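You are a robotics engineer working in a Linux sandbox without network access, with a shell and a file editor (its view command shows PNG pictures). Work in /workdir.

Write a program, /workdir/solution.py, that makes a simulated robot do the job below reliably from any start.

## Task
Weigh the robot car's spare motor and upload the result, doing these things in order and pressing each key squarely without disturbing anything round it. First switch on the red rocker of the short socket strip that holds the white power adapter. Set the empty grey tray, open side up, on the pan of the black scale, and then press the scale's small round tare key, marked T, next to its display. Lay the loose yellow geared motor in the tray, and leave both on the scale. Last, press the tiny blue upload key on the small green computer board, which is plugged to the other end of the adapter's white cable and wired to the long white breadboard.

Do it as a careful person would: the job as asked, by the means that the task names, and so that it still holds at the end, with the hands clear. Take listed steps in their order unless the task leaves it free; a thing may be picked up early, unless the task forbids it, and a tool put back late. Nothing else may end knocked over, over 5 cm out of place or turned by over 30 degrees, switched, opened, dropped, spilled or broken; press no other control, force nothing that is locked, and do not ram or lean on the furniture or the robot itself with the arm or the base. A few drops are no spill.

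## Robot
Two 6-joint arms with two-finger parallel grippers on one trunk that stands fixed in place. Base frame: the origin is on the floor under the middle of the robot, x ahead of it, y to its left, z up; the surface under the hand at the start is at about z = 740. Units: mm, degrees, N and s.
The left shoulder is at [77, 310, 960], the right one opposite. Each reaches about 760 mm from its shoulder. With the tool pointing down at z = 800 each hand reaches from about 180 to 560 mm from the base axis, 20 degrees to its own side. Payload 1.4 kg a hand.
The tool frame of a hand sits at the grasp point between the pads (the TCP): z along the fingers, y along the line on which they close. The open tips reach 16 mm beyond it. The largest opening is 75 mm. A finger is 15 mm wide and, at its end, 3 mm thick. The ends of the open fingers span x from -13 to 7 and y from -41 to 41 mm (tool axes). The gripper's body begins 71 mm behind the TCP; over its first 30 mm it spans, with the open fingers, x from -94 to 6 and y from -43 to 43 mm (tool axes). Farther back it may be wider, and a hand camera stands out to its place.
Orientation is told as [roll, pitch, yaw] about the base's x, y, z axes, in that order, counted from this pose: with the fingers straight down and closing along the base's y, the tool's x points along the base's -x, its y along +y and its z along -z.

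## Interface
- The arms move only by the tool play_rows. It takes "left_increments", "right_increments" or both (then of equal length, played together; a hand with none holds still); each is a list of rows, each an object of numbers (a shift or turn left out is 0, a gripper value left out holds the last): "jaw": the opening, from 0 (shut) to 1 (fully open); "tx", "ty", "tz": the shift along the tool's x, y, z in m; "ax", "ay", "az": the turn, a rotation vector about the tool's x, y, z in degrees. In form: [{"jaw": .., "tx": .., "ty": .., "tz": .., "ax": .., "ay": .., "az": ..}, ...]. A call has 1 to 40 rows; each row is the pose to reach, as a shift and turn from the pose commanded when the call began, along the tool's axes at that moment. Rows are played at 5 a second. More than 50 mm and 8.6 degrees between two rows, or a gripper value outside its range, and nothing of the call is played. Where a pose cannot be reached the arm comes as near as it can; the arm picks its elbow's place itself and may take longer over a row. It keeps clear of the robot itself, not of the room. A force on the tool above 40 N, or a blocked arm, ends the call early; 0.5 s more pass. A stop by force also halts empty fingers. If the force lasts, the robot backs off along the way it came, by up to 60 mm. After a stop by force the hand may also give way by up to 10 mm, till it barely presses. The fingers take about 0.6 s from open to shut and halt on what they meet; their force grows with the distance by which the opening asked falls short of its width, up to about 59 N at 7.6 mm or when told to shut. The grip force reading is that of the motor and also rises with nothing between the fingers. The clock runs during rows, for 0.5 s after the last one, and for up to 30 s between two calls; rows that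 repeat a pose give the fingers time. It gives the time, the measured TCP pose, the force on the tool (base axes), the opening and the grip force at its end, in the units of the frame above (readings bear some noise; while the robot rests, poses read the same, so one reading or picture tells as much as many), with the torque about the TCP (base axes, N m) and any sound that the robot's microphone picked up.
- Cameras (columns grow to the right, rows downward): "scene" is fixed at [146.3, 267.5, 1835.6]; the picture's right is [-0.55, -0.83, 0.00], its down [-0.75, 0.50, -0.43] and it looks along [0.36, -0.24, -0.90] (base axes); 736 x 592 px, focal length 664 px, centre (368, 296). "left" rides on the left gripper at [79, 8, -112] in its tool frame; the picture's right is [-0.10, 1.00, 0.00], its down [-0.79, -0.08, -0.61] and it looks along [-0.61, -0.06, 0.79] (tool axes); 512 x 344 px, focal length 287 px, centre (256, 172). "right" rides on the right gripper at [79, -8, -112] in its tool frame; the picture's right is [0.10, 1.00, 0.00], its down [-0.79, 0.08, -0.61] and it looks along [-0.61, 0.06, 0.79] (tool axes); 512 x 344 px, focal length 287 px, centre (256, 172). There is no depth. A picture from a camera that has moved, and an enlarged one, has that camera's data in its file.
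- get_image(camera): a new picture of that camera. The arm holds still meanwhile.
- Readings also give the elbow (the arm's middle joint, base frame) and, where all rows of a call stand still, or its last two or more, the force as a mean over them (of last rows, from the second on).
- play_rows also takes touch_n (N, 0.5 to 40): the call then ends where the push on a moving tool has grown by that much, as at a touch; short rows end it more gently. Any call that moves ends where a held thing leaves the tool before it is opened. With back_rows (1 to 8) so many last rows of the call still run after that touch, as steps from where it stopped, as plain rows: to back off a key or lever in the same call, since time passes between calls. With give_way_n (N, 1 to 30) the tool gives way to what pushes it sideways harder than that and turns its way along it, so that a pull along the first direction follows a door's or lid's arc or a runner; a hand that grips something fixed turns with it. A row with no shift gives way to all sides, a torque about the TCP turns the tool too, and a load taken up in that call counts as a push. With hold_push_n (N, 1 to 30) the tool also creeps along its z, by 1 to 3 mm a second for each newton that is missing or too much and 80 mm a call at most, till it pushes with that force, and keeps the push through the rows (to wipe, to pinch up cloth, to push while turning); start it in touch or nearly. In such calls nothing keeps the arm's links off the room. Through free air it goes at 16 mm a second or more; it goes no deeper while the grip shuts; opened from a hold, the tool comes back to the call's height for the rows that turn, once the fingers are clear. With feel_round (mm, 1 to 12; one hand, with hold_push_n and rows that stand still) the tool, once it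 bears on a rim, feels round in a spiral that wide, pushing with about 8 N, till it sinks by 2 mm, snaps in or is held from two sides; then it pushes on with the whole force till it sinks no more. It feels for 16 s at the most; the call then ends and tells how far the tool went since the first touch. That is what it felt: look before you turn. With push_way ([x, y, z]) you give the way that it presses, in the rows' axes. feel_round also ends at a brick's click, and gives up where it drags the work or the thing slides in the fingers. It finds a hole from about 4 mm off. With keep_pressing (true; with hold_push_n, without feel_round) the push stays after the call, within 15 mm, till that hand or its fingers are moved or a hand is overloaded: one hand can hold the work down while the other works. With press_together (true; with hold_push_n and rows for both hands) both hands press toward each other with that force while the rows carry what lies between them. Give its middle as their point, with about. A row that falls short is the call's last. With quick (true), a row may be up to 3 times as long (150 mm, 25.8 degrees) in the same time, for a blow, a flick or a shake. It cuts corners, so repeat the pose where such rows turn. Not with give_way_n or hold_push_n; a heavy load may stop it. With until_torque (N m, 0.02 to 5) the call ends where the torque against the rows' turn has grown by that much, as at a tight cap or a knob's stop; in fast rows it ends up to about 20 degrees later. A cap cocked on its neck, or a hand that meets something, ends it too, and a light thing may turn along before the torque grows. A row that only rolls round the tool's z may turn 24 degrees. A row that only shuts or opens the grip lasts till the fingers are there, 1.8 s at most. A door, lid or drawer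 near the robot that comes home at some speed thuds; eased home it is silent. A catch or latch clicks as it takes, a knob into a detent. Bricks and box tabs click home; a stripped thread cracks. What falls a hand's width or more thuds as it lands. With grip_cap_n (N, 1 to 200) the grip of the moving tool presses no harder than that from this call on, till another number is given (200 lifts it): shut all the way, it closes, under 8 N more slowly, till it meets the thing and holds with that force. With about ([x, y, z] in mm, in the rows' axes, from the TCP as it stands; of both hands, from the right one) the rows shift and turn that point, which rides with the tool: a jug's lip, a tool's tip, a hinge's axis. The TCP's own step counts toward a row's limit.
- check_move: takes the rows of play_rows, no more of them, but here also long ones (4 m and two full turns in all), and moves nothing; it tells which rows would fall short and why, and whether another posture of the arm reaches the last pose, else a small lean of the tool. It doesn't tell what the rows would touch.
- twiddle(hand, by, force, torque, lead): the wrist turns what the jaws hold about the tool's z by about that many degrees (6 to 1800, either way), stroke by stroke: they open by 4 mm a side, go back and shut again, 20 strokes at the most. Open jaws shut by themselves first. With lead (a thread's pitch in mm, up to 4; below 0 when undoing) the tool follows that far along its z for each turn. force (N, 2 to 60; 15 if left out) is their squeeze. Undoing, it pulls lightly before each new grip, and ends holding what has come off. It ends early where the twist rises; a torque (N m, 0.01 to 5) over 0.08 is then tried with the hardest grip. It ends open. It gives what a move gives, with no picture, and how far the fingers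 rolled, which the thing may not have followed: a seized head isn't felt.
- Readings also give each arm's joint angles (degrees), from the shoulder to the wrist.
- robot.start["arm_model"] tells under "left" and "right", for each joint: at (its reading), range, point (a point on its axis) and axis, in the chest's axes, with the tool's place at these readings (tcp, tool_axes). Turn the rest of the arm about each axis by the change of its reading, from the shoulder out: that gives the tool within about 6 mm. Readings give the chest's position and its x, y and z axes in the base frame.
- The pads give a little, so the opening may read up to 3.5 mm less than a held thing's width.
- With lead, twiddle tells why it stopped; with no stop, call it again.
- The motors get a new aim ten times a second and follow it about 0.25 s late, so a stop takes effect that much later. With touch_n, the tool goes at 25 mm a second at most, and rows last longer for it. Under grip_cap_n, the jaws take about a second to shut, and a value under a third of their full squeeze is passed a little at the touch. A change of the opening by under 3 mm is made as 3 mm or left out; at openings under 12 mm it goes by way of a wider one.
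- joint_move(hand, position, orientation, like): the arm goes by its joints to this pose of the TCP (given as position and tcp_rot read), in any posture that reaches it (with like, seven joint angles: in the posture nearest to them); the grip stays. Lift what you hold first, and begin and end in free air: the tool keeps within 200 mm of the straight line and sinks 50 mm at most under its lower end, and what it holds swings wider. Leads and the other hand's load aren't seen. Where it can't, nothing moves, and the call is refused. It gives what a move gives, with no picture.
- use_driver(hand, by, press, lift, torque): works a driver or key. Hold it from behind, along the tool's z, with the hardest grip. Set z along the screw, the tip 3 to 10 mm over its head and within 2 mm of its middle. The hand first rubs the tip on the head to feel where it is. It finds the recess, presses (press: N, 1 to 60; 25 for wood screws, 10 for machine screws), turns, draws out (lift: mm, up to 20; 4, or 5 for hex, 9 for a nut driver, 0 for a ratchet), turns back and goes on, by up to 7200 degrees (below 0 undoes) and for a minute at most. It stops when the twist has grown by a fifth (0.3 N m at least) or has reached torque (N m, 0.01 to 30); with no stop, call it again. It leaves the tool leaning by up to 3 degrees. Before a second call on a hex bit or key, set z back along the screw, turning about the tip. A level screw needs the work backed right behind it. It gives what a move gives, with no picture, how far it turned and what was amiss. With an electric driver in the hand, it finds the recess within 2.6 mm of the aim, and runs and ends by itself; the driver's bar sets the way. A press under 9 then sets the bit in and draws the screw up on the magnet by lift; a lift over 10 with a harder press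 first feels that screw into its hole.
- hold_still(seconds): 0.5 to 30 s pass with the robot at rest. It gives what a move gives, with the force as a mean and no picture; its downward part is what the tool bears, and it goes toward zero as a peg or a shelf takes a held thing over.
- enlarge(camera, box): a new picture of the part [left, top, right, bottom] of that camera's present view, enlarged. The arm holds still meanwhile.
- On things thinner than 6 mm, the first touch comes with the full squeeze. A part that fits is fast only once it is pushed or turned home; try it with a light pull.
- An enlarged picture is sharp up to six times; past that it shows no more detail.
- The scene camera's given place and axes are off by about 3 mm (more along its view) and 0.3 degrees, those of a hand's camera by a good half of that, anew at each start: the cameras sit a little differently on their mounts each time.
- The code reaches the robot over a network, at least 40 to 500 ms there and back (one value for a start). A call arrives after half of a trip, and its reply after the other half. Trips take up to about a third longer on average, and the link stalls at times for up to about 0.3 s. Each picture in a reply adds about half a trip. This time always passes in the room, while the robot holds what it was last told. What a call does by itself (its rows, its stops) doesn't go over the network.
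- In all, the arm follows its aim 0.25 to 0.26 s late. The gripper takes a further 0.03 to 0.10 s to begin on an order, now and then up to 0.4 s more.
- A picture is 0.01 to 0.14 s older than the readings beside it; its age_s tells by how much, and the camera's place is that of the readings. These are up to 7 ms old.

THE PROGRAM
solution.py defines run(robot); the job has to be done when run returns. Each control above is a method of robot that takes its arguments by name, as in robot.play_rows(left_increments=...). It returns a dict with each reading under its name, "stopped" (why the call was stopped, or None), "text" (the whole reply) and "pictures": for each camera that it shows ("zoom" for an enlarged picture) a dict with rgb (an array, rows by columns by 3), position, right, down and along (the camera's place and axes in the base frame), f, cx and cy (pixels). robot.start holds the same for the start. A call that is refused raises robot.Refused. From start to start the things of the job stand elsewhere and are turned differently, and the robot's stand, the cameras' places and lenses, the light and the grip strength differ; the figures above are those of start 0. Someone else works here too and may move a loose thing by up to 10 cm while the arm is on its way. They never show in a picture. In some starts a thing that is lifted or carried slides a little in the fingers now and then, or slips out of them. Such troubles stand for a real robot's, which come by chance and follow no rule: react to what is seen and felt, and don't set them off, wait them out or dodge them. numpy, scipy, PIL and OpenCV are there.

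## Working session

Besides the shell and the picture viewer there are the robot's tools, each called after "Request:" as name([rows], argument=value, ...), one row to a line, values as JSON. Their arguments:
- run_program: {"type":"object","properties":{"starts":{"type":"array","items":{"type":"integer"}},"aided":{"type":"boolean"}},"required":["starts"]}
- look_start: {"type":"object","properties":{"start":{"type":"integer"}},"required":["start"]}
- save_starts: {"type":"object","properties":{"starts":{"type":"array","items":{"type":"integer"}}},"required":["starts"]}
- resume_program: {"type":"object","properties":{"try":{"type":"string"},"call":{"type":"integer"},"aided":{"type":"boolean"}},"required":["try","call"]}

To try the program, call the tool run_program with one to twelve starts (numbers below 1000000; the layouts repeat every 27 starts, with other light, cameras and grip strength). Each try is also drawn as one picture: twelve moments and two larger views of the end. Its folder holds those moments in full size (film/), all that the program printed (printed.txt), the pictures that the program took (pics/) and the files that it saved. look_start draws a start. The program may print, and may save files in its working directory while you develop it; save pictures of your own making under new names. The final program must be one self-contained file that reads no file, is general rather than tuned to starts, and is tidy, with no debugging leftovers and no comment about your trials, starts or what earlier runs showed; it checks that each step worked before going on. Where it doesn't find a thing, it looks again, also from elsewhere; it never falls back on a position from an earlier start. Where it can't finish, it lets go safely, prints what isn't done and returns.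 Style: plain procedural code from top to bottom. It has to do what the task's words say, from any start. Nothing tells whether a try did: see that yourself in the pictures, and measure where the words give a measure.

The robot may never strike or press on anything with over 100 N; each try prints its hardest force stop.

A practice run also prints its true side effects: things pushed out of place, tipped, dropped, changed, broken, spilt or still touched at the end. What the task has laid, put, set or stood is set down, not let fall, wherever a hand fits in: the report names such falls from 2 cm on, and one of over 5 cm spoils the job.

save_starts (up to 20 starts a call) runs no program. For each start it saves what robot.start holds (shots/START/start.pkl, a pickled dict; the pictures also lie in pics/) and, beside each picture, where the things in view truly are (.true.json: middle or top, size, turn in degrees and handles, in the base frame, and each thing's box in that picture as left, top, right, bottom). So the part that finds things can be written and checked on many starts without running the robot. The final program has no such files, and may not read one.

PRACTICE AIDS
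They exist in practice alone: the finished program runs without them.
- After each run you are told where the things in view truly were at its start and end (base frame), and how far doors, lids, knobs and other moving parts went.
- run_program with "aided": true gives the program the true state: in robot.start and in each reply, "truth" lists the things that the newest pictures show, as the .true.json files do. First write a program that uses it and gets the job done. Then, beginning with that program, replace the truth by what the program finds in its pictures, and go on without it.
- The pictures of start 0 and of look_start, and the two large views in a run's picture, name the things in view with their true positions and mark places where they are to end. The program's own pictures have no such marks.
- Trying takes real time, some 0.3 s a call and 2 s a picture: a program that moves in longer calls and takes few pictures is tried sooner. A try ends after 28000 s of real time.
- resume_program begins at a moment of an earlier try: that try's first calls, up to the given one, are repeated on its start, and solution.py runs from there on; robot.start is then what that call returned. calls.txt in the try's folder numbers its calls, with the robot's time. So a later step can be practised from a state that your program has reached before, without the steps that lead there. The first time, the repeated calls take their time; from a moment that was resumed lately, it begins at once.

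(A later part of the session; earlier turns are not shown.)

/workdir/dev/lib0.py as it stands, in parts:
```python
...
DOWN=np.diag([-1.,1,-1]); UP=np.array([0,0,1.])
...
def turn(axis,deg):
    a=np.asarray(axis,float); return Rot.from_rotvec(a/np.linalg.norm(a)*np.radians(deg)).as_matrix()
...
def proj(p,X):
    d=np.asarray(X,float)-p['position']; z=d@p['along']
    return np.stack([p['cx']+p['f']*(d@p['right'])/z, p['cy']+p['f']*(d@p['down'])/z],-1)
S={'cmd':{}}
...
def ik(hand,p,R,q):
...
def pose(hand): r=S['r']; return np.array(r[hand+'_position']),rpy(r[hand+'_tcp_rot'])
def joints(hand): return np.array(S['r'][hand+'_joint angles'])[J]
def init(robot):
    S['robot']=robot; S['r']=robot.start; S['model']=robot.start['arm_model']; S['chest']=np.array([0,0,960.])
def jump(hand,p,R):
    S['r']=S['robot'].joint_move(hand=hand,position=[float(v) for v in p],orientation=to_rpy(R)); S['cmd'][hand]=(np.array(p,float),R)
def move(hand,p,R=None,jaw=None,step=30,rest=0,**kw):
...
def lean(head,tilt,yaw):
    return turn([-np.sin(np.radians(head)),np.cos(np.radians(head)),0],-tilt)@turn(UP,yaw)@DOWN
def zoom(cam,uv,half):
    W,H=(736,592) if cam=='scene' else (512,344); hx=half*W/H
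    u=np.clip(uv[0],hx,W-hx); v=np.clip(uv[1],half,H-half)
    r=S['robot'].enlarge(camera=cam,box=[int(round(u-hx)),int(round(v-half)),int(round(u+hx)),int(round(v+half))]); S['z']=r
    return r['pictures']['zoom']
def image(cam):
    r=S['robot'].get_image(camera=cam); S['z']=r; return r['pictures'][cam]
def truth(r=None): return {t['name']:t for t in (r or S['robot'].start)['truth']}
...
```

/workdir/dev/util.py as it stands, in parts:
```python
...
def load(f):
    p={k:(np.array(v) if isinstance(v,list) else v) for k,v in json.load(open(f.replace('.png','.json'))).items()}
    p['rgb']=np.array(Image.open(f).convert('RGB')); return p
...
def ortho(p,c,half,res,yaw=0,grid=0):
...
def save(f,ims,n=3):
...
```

View /workdir/dev/a.png

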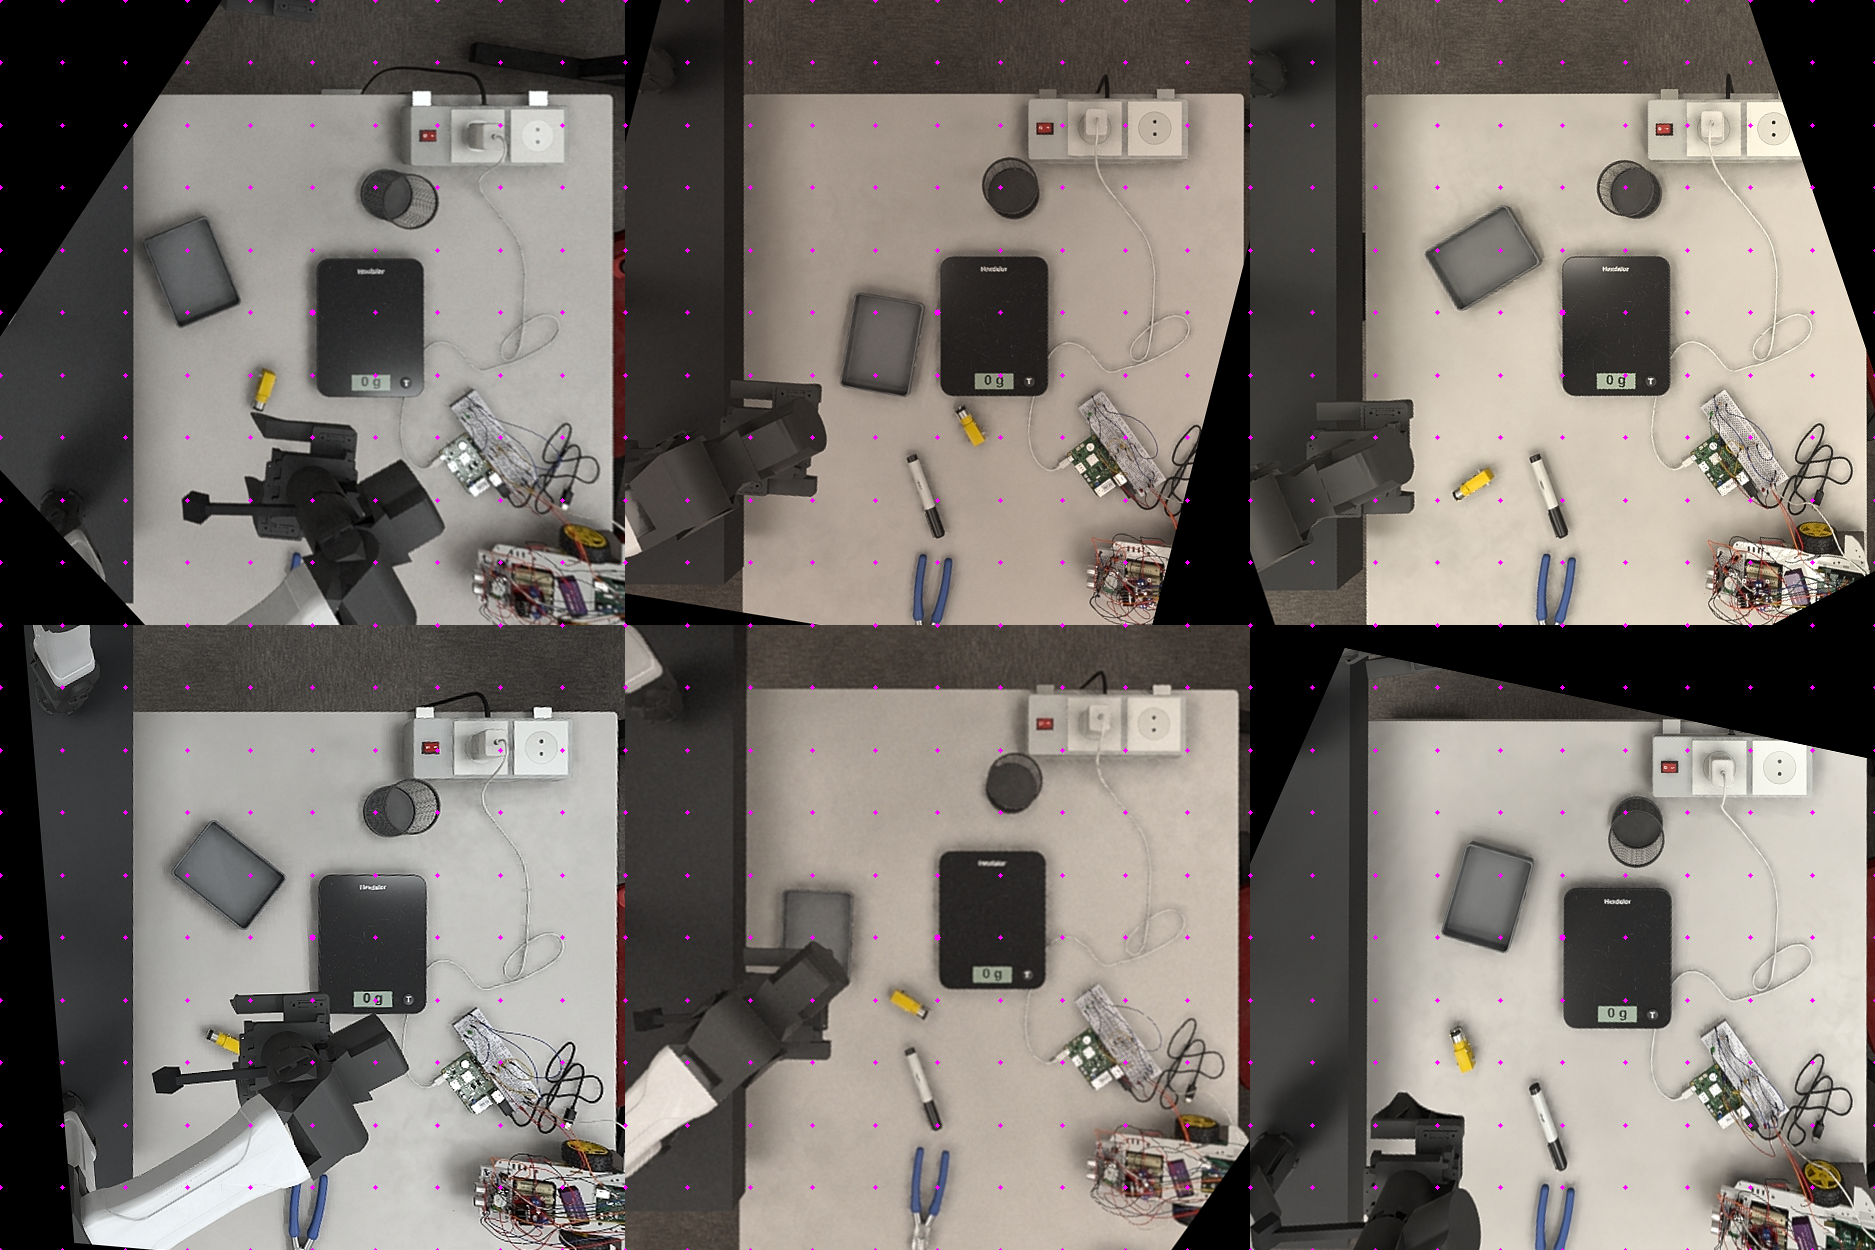

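```bash
cd /workdir; cat > dev/e2.py <<'E'
def press_pose(h,X):
    j1=np.array([60,300 if h=='left' else -300]); d=X[:2]-j1; head=np.degrees(np.arctan2(d[1],d[0]))
    for tilt in range(0,60,2):
        R=lean(head,tilt,head+90); q=ik(h,X-R[:,2]*16,R,[head*(1 if h=='right' else -1),50,60,40,90,-85*(1 if h=='right' else -1)])
        if q is not None and q[2]>40: return R
def run(robot):
    init(robot); T=truth(); sc=robot.start['pictures']['scene']; D=[]
    def keep(tag,h,p): D.append(dict(tag=tag,hand=h,pic=p,pose=pose(h) if h else None,q=joints(h) if h else None,open=S['r'][h+'_opening'] if h else None)); return p
    tare=np.array(T['kitchen scale tare button']['centre'])+[0,0,2]; key=tare+[107,-163,-4]; sw=np.array(T['short socket rail switch']['centre'])+[6,0,3]
    tray=np.array(T['grey recycling tray']['centre']); mot=np.array(T['geared motor']['centre'])
    jump('right',[270,-450,1015],DOWN); move('right',[270,-450,1015],jaw=0)
    keep('scene',None,image('scene'))
    k=sc['f']/1150
    keep('s_key',None,zoom('scene',proj(sc,key+[0,25,0]),70*k)); keep('s_sw',None,zoom('scene',proj(sc,sw),70*k)); keep('s_scale',None,zoom('scene',proj(sc,tare+[-40,0,0]),70*k))
    for h,name,X,half in (('left','sw',sw,45),('right','tare',tare,70),('right','key',key,60)):
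        R=press_pose(h,X)
        jump(h,X+[-40,0,170],R)
        for hh in (70,30):
            move(h,X+[0,0,hh]-R[:,2]*16,R,jaw=0)
            p=keep(name,h,image(h))
            keep(name+'_z',h,zoom(h,proj(p,X+{'sw':[-6,0,0],'tare':[-35,0,0],'key':[-15,20,-8]}[name]),half))
        keep('tip',h,zoom(h,(256,140),29))
        move(h,X+[-40,0,170],R)
        if h=='left': jump(h,[270,450,1015],DOWN)
    h='right'
    for name,X,yaw,hs,jaw in (('tray',tray,T['grey recycling tray']['yaw'],(170,110),.5),('motor',mot,T['geared motor']['yaw']+90,(130,60),.6)):
        head=np.degrees(np.arctan2(X[1]+300,X[0]-60)); yaw=(yaw-head+90)%180-90+head
        R=turn(UP,yaw)@DOWN; off=R[:,0]*(45 if name=='tray' else 0)
        if (X+off+R[:,0]*79)[0]<215: hs=(170,)
        jump(h,X+off+[0,0,200],R)
        for hh in hs:
            move(h,X+off+[0,0,hh],R,jaw=jaw); p=keep(name,h,image(h))
            if name=='motor': keep('motor_z',h,zoom(h,proj(p,X),55))
        move(h,X+off+[0,0,200],R)
    pickle.dump(dict(D=D,T=T),open('data.pkl','wb'))
E
cat dev/lib0.py dev/e2.py > solution.py
```

```text
(no output)
```

Request:
run_program(starts=[0,9,11,13,25,28], aided=true)

```text
start 0: the program ran to its end; ended at 37 s after 48 calls; force stops 0; side effects: none; picture: runs/007_start0/film.png
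truly, at the start (base frame, mm): short socket rail switch middle [619.0, 235.0, 784.0], turned to -12.0 degrees (shut -12.0, open 12.0); grey recycling tray middle [258.0, 19.0, 751.0], turned 112.0 degrees; kitchen scale pan top [540.0, -52.0, 758.0], turned 0.0 degrees; kitchen scale tare button middle [595.0, -156.0, 759.0], slid to -0.0 (shut 0.0, open 2.0); geared motor middle [371.0, -171.0, 751.0], turned -18.0 degrees; grey recycling tray floor top [258.0, 19.0, 742.0], turned 112.0 degrees; marker pen middle [430.0, -340.0, 749.0], turned -70.0 degrees; kitchen scale middle [540.0, -70.0, 749.0], turned 0.0 degrees; pen pot middle [570.0, 140.0, 789.0], turned -90.0 degrees
truly, at the end (base frame, mm): short socket rail switch middle [619.0, 235.0, 784.0], turned to -12.0 degrees (shut -12.0, open 12.0); grey recycling tray middle [258.0, 19.0, 751.0], turned 112.0 degrees; kitchen scale pan top [540.0, -52.0, 758.0], turned 0.0 degrees; kitchen scale tare button middle [595.0, -156.0, 759.0], slid to -0.0 (shut 0.0, open 2.0); geared motor middle [371.0, -171.0, 751.0], turned -18.0 degrees; grey recycling tray floor top [258.0, 19.0, 742.0], turned 112.0 degrees; marker pen middle [430.0, -340.0, 749.0], turned -70.0 degrees; kitchen scale middle [540.0, -70.0, 749.0], turned 0.0 degrees; jumper wire middle [702.0, -227.0, 781.0]; pliers middle [427.0, -520.0, 748.0], turned -98.0 degrees; jumper wire middle [721.0, -273.0, 810.0]; jumper wire middle [736.0, -255.0, 802.0]; jumper wire middle [742.0, -244.0, 812.0]; pen pot middle [570.0, 140.0, 789.0], turned -90.0 degrees; jumper wire middle [755.0, -226.0, 815.0]; single-board computer middle [701.0, -293.0, 750.0], turned -54.0 degrees
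truly, parts that move: short socket rail switch turns from -12 (shut) to 12 (open) degrees: -12 at the start, -12 to -12 on the way, -12 at the end; kitchen scale tare button slides from 0 (shut) to 2 (open) mm: -0 at the start, -0 to -0 on the way, -0 at the end; upload button slides from 0 (shut) to 1 (open) mm: -0 at the start, -0 to -0 on the way, -0 at the end

start 9: the program ran to its end; ended at 45 s after 48 calls; force stops 0; side effects: none; picture: runs/007_start9/film.png
truly, at the start (base frame, mm): short socket rail switch middle [619.0, 235.0, 784.0], turned to -12.0 degrees (shut -12.0, open 12.0); grey recycling tray middle [313.0, 39.0, 751.0], turned 142.0 degrees; kitchen scale pan top [540.0, -52.0, 758.0], turned 0.0 degrees; kitchen scale tare button middle [595.0, -156.0, 759.0], slid to -0.0 (shut 0.0, open 2.0); geared motor middle [310.0, -224.0, 751.0], turned -113.0 degrees; grey recycling tray floor top [313.0, 39.0, 742.0], turned 142.0 degrees; marker pen middle [430.0, -340.0, 749.0], turned -70.0 degrees; kitchen scale middle [540.0, -70.0, 749.0], turned 0.0 degrees
truly, at the end (base frame, mm): short socket rail switch middle [619.0, 235.0, 784.0], turned to -12.0 degrees (shut -12.0, open 12.0); grey recycling tray middle [313.0, 39.0, 751.0], turned 142.0 degrees; kitchen scale pan top [540.0, -52.0, 758.0], turned 0.0 degrees; kitchen scale tare button middle [595.0, -156.0, 759.0], slid to -0.0 (shut 0.0, open 2.0); geared motor middle [310.0, -224.0, 751.0], turned -113.0 degrees; grey recycling tray floor top [313.0, 39.0, 742.0], turned 142.0 degrees; marker pen middle [430.0, -340.0, 749.0], turned -70.0 degrees; kitchen scale middle [540.0, -70.0, 749.0], turned 0.0 degrees; pliers middle [427.0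, -520.0, 748.0], turned -98.0 degrees; computer power plug middle [651.0, -288.0, 744.0], turned -54.0 degrees; jumper wire middle [702.0, -227.0, 781.0]; jumper wire middle [721.0, -273.0, 810.0]
truly, parts that move: short socket rail switch turns from -12 (shut) to 12 (open) degrees: -12 at the start, -12 to -12 on the way, -12 at the end; kitchen scale tare button slides from 0 (shut) to 2 (open) mm: -0 at the start, -0 to -0 on the way, -0 at the end; upload button slides from 0 (shut) to 1 (open) mm: -0 at the start, -0 to -0 on the way, -0 at the end

start 11: the program ran to its end; ended at 43 s after 48 calls; force stops 0; side effects: none; picture: runs/007_start11/film.png
truly, at the start (base frame, mm): short socket rail switch middle [619.0, 235.0, 784.0], turned to -12.0 degrees (shut -12.0, open 12.0); grey recycling tray middle [364.0, -99.0, 751.0], turned 80.0 degrees; kitchen scale pan top [540.0, -52.0, 758.0], turned 0.0 degrees; kitchen scale tare button middle [595.0, -156.0, 759.0], slid to -0.0 (shut 0.0, open 2.0); geared motor middle [501.0, -227.0, 751.0], turned -149.0 degrees; grey recycling tray floor top [364.0, -99.0, 742.0], turned 80.0 degrees; marker pen middle [430.0, -340.0, 749.0], turned -70.0 degrees; kitchen scale middle [540.0, -70.0, 749.0], turned 0.0 degrees
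truly, at the end (base frame, mm): short socket rail switch middle [619.0, 235.0, 784.0], turned to -12.0 degrees (shut -12.0, open 12.0); grey recycling tray middle [364.0, -99.0, 751.0], turned 80.0 degrees; kitchen scale pan top [540.0, -52.0, 758.0], turned 0.0 degrees; kitchen scale tare button middle [595.0, -156.0, 759.0], slid to -0.0 (shut 0.0, open 2.0); geared motor middle [501.0, -227.0, 751.0], turned -149.0 degrees; grey recycling tray floor top [364.0, -99.0, 742.0], turned 80.0 degrees; marker pen middle [430.0, -340.0, 749.0], turned -70.0 degrees; kitchen scale middle [540.0, -70.0, 749.0], turned 0.0 degrees; computer power plug middle [651.0, -288.0, 744.0], turned -54.0 degrees; jumper wire middle [702.0, -227.0, 781.0]; jumper wire middle [696.0, -239.0, 774.0]; indicator light middle [689.0, -207.0, 760.0], turned -54.0 degrees; jumper wire middle [721.0, -273.0, 810.0]; jumper wire middle [742.0, -244.0, 812.0]; jumper wire middle [736.0, -255.0, 802.0]; jumper wire middle [755.0, -226.0, 815.0]
truly, parts that move: short socket rail switch turns from -12 (shut) to 12 (open) degrees: -12 at the start, -12 to -12 on the way, -12 at the end; kitchen scale tare button slides from 0 (shut) to 2 (open) mm: -0 at the start, -0 to -0 on the way, -0 at the end; upload button slides from 0 (shut) to 1 (open) mm: -0 at the start, -0 to -0 on the way, -0 at the end

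start 13: the program ran to its end; ended at 39 s after 48 calls; force stops 0; side effects: none; picture: runs/007_start13/film.png
truly, at the start (base frame, mm): short socket rail switch middle [619.0, 285.0, 784.0], turned to -12.0 degrees (shut -12.0, open 12.0); grey recycling tray middle [262.0, -48.0, 751.0], turned 88.0 degrees; kitchen scale pan top [540.0, -2.0, 758.0], turned 0.0 degrees; kitchen scale tare button middle [595.0, -106.0, 759.0], slid to -0.0 (shut 0.0, open 2.0); geared motor middle [410.0, -155.0, 751.0], turned 59.0 degrees; grey recycling tray floor top [262.0, -48.0, 742.0], turned 88.0 degrees; marker pen middle [430.0, -290.0, 749.0], turned -70.0 degrees; kitchen scale middle [540.0, -20.0, 749.0], turned 0.0 degrees
truly, at the end (base frame, mm): short socket rail switch middle [619.0, 285.0, 784.0], turned to -12.0 degrees (shut -12.0, open 12.0); grey recycling tray middle [262.0, -48.0, 751.0], turned 88.0 degrees; kitchen scale pan top [540.0, -2.0, 758.0], turned 0.0 degrees; kitchen scale tare button middle [595.0, -106.0, 759.0], slid to -0.0 (shut 0.0, open 2.0); geared motor middle [410.0, -155.0, 751.0], turned 59.0 degrees; grey recycling tray floor top [262.0, -48.0, 742.0], turned 88.0 degrees; marker pen middle [430.0, -290.0, 749.0], turned -70.0 degrees; kitchen scale middle [540.0, -20.0, 749.0], turned 0.0 degrees; computer power plug middle [651.0, -237.0, 744.0], turned -54.0 degrees; jumper wire middle [721.0, -223.0, 810.0]; jumper wire middle [736.0, -205.0, 802.0]; pliers middle [427.0, -470.0, 748.0], turned -98.0 degrees; jumper wire middle [742.0, -193.0, 812.0]; jumper wire middle [755.0, -176.0, 815.0]; single-board computer middle [701.0, -243.0, 750.0], turned -54.0 degrees; jumper wire middle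 [741.0, -252.0, 800.0]
truly, parts that move: short socket rail switch turns from -12 (shut) to 12 (open) degrees: -12 at the start, -12 to -12 on the way, -12 at the end; kitchen scale tare button slides from 0 (shut) to 2 (open) mm: -0 at the start, -0 to -0 on the way, -0 at the end; upload button slides from 0 (shut) to 1 (open) mm: -0 at the start, -0 to -0 on the way, -0 at the end

start 25: the program ran to its end; ended at 38 s after 48 calls; force stops 0; side effects: none; picture: runs/007_start25/film.png
truly, at the start (base frame, mm): short socket rail switch middle [669.0, 185.0, 784.0], turned to -12.0 degrees (shut -12.0, open 12.0); grey recycling tray middle [399.0, -4.0, 751.0], turned -2.0 degrees; kitchen scale pan top [590.0, -102.0, 758.0], turned 0.0 degrees; kitchen scale tare button middle [645.0, -206.0, 759.0], slid to -0.0 (shut 0.0, open 2.0); geared motor middle [309.0, -240.0, 751.0], turned -34.0 degrees; grey recycling tray floor top [399.0, -4.0, 742.0], turned -2.0 degrees; marker pen middle [480.0, -390.0, 749.0], turned -70.0 degrees; kitchen scale middle [590.0, -120.0, 749.0], turned 0.0 degrees; pliers middle [477.0, -570.0, 748.0], turned -98.0 degrees
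truly, at the end (base frame, mm): short socket rail switch middle [669.0, 185.0, 784.0], turned to -12.0 degrees (shut -12.0, open 12.0); grey recycling tray middle [399.0, -4.0, 751.0], turned -2.0 degrees; kitchen scale pan top [590.0, -102.0, 758.0], turned 0.0 degrees; kitchen scale tare button middle [645.0, -206.0, 759.0], slid to -0.0 (shut 0.0, open 2.0); geared motor middle [309.0, -240.0, 751.0], turned -34.0 degrees; grey recycling tray floor top [399.0, -4.0, 742.0], turned -2.0 degrees; marker pen middle [480.0, -390.0, 749.0], turned -70.0 degrees; kitchen scale middle [590.0, -120.0, 749.0], turned 0.0 degrees; pliers middle [477.0, -570.0, 748.0], turned -98.0 degrees
truly, parts that move: short socket rail switch turns from -12 (shut) to 12 (open) degrees: -12 at the start, -12 to -12 on the way, -12 at the end; kitchen scale tare button slides from 0 (shut) to 2 (open) mm: -0 at the start, -0 to -0 on the way, -0 at the end; upload button slides from 0 (shut) to 1 (open) mm: -0 at the start, -0 to -0 on the way, -0 at the end

start 28: the program ran to its end; ended at 40 s after 48 calls; force stops 0; side effects: none; picture: runs/007_start28/film.png
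truly, at the start (base frame, mm): short socket rail switch middle [619.0, 235.0, 784.0], turned to -12.0 degrees (shut -12.0, open 12.0); grey recycling tray middle [339.0, 14.0, 751.0], turned 79.0 degrees; kitchen scale pan top [540.0, -52.0, 758.0], turned 0.0 degrees; kitchen scale tare button middle [595.0, -156.0, 759.0], slid to -0.0 (shut 0.0, open 2.0); geared motor middle [301.0, -195.0, 751.0], turned -19.0 degrees; grey recycling tray floor top [339.0, 14.0, 742.0], turned 79.0 degrees; marker pen middle [430.0, -340.0, 749.0], turned -70.0 degrees; kitchen scale middle [540.0, -70.0, 749.0], turned 0.0 degrees
truly, at the end (base frame, mm): short socket rail switch middle [619.0, 235.0, 784.0], turned to -12.0 degrees (shut -12.0, open 12.0); grey recycling tray middle [339.0, 14.0, 751.0], turned 79.0 degrees; kitchen scale pan top [540.0, -52.0, 758.0], turned 0.0 degrees; kitchen scale tare button middle [595.0, -156.0, 759.0], slid to -0.0 (shut 0.0, open 2.0); geared motor middle [301.0, -195.0, 751.0], turned -19.0 degrees; grey recycling tray floor top [339.0, 14.0, 742.0], turned 79.0 degrees; marker pen middle [430.0, -340.0, 749.0], turned -70.0 degrees; kitchen scale middle [540.0, -70.0, 749.0], turned 0.0 degrees; pliers middle [427.0, -520.0, 748.0], turned -98.0 degrees; computer power plug middle [651.0, -288.0, 744.0], turned -54.0 degrees
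truly, parts that move: short socket rail switch turns from -12 (shut) to 12 (open) degrees: -12 at the start, -12 to -12 on the way, -12 at the end; kitchen scale tare button slides from 0 (shut) to 2 (open) mm: -0 at the start, -0 to -0 on the way, -0 at the end; upload button slides from 0 (shut) to 1 (open) mm: -0 at the start, -0 to -0 on the way, -0 at the end
```

```bash
cd /workdir/dev; cat > t6.py <<'E'
from util import *
import pickle
ims=[]
for n in (0,9,11,25):
    D=pickle.load(open(f'../runs/007_start{n}/data.pkl','rb'))['D']
    g=lambda t,i=-1:[d for d in D if d['tag']==t][i]['pic']['rgb']
    ims+=[g('sw_z'),g('tare_z'),g('key_z'),g('tray'),g('motor')]
save('a.png',ims,5)
E
python3 t6.py
```

```text
(no output)
```

View /workdir/dev/a.png

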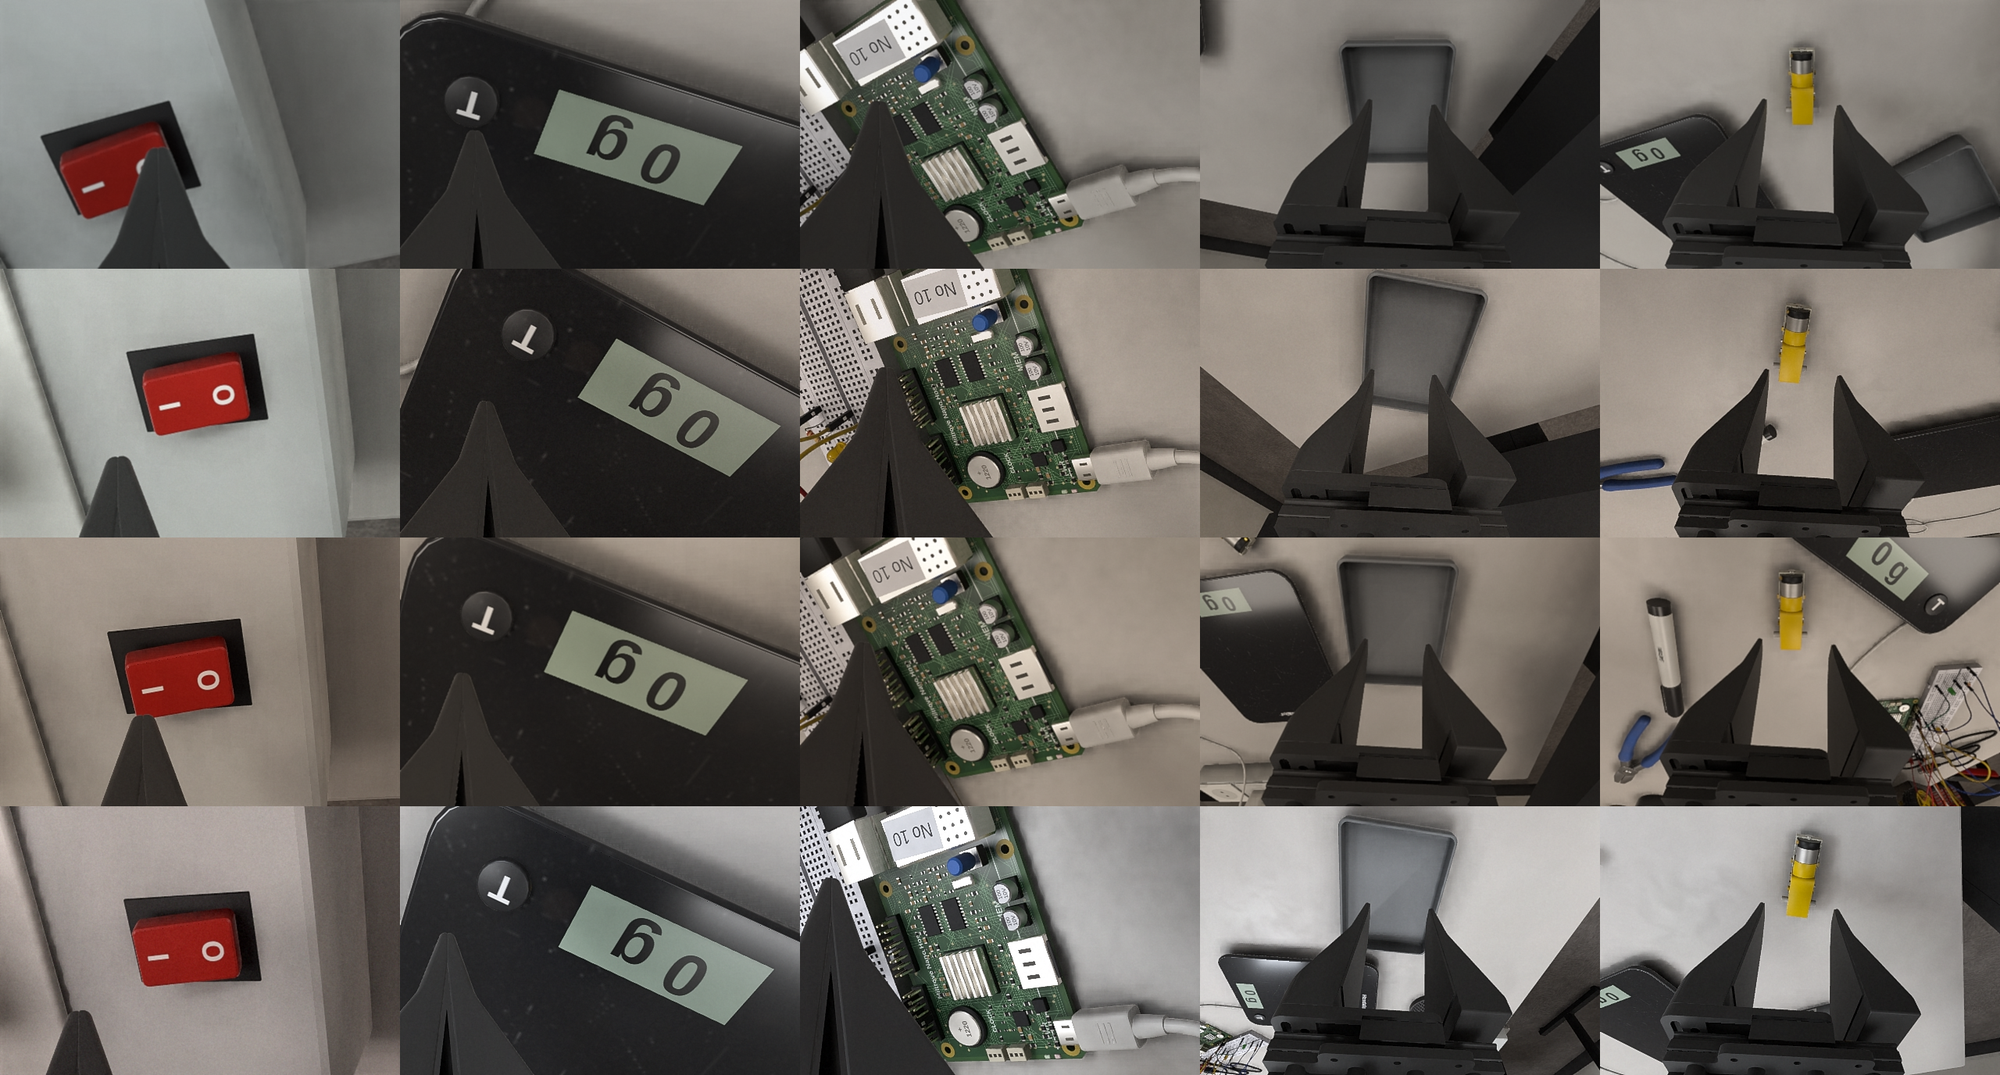

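```bash
cd /workdir/dev; cat > t7.py <<'E'
from util import *
import pickle
np.set_printoptions(precision=2,suppress=True,linewidth=200)
rows=[]
for n in range(40):
    p=pickle.load(open(f'../shots/{n}/start.pkl','rb'))['pictures']['scene']
    T={t['name']:t for c in ('scene','right','left') for t in json.load(open(f'../shots/{n}/pics/000_{c}.true.json'))['things']}
    o=ortho(p,[480,-50,740],280,2).reshape(-1,3).astype(float); v=o.sum(1); w=np.median(o[v>np.percentile(v,55)],0)
    tare=np.array(T['kitchen scale tare button']['centre'])
    def col(X,h,f=np.median): return f(ortho(p,X,h,1).reshape(-1,3),0)/w
    rows.append(np.r_[w,col(tare+[-78,0,-1],4),col(T['kitchen scale pan']['top'],40),col(T['grey recycling tray floor']['top'],25),col(np.array(T['short socket rail switch']['centre']),4),col(tare+[106,-137,-15],20)])
R=np.array(rows)
for nm,i in (('white',0),('disp',3),('pan',6),('tray',9),('rock',12),('pcb',15)):
    A=R[:,i:i+3]; print(nm,np.percentile(A[:,1],[0,10,50,90,100]),'R/G',np.percentile(A[:,0]/A[:,1],[0,10,50,90,100]),'B/G',np.percentile(A[:,2]/A[:,1],[0,10,50,90,100]))
ims=[]
for n in (0,9,11,13,25,28):
    D=pickle.load(open(f'../runs/007_start{n}/data.pkl','rb'))['D']
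    t=[d for d in D if d['tag']=='tip']
    ims+=[t[0]['pic']['rgb'][::2,::2],t[1]['pic']['rgb'][::2,::2],t[2]['pic']['rgb'][::2,::2]]
print({k:v for k,v in t[0]['pic'].items() if k!='rgb'})
save('a.png',ims,6)
E
python3 t7.py
```

```text
white [152.  160.7 175.  208.2 221. ] R/G [0.98 1.01 1.05 1.09 1.11] B/G [0.84 0.91 0.94 0.97 1.  ]
disp [0.36 0.75 0.9  0.94 1.04] R/G [0.89 0.89 0.9  0.92 0.93] B/G [0.91 0.93 0.94 0.96 0.99]
pan [0.19 0.2  0.22 0.25 0.27] R/G [0.97 0.98 0.99 1.01 1.03] B/G [0.98 1.02 1.04 1.05 1.06]
tray [0.56 0.58 0.61 0.63 0.65] R/G [0.96 0.96 0.97 0.98 0.98] B/G [1.02 1.02 1.03 1.04 1.05]
rock [0.22 0.26 0.32 0.47 0.88] R/G [0.98 1.81 2.38 2.86 3.52] B/G [0.9  0.93 0.96 1.   1.01]
pcb [0.45 0.47 0.58 1.03 1.28] R/G [0.81 0.85 0.89 0.95 0.96] B/G [0.76 0.79 0.88 1.01 1.02]
{'position': array([576.6, 160.1, 928. ]), 'right': array([-0.95,  0.21, -0.22]), 'down': array([0.03, 0.79, 0.62]), 'along': array([ 0.3 ,  0.58, -0.76]), 'f': 1700.9, 'cx': 256.0, 'cy': 361.8, 'age_s': 0.097}
```

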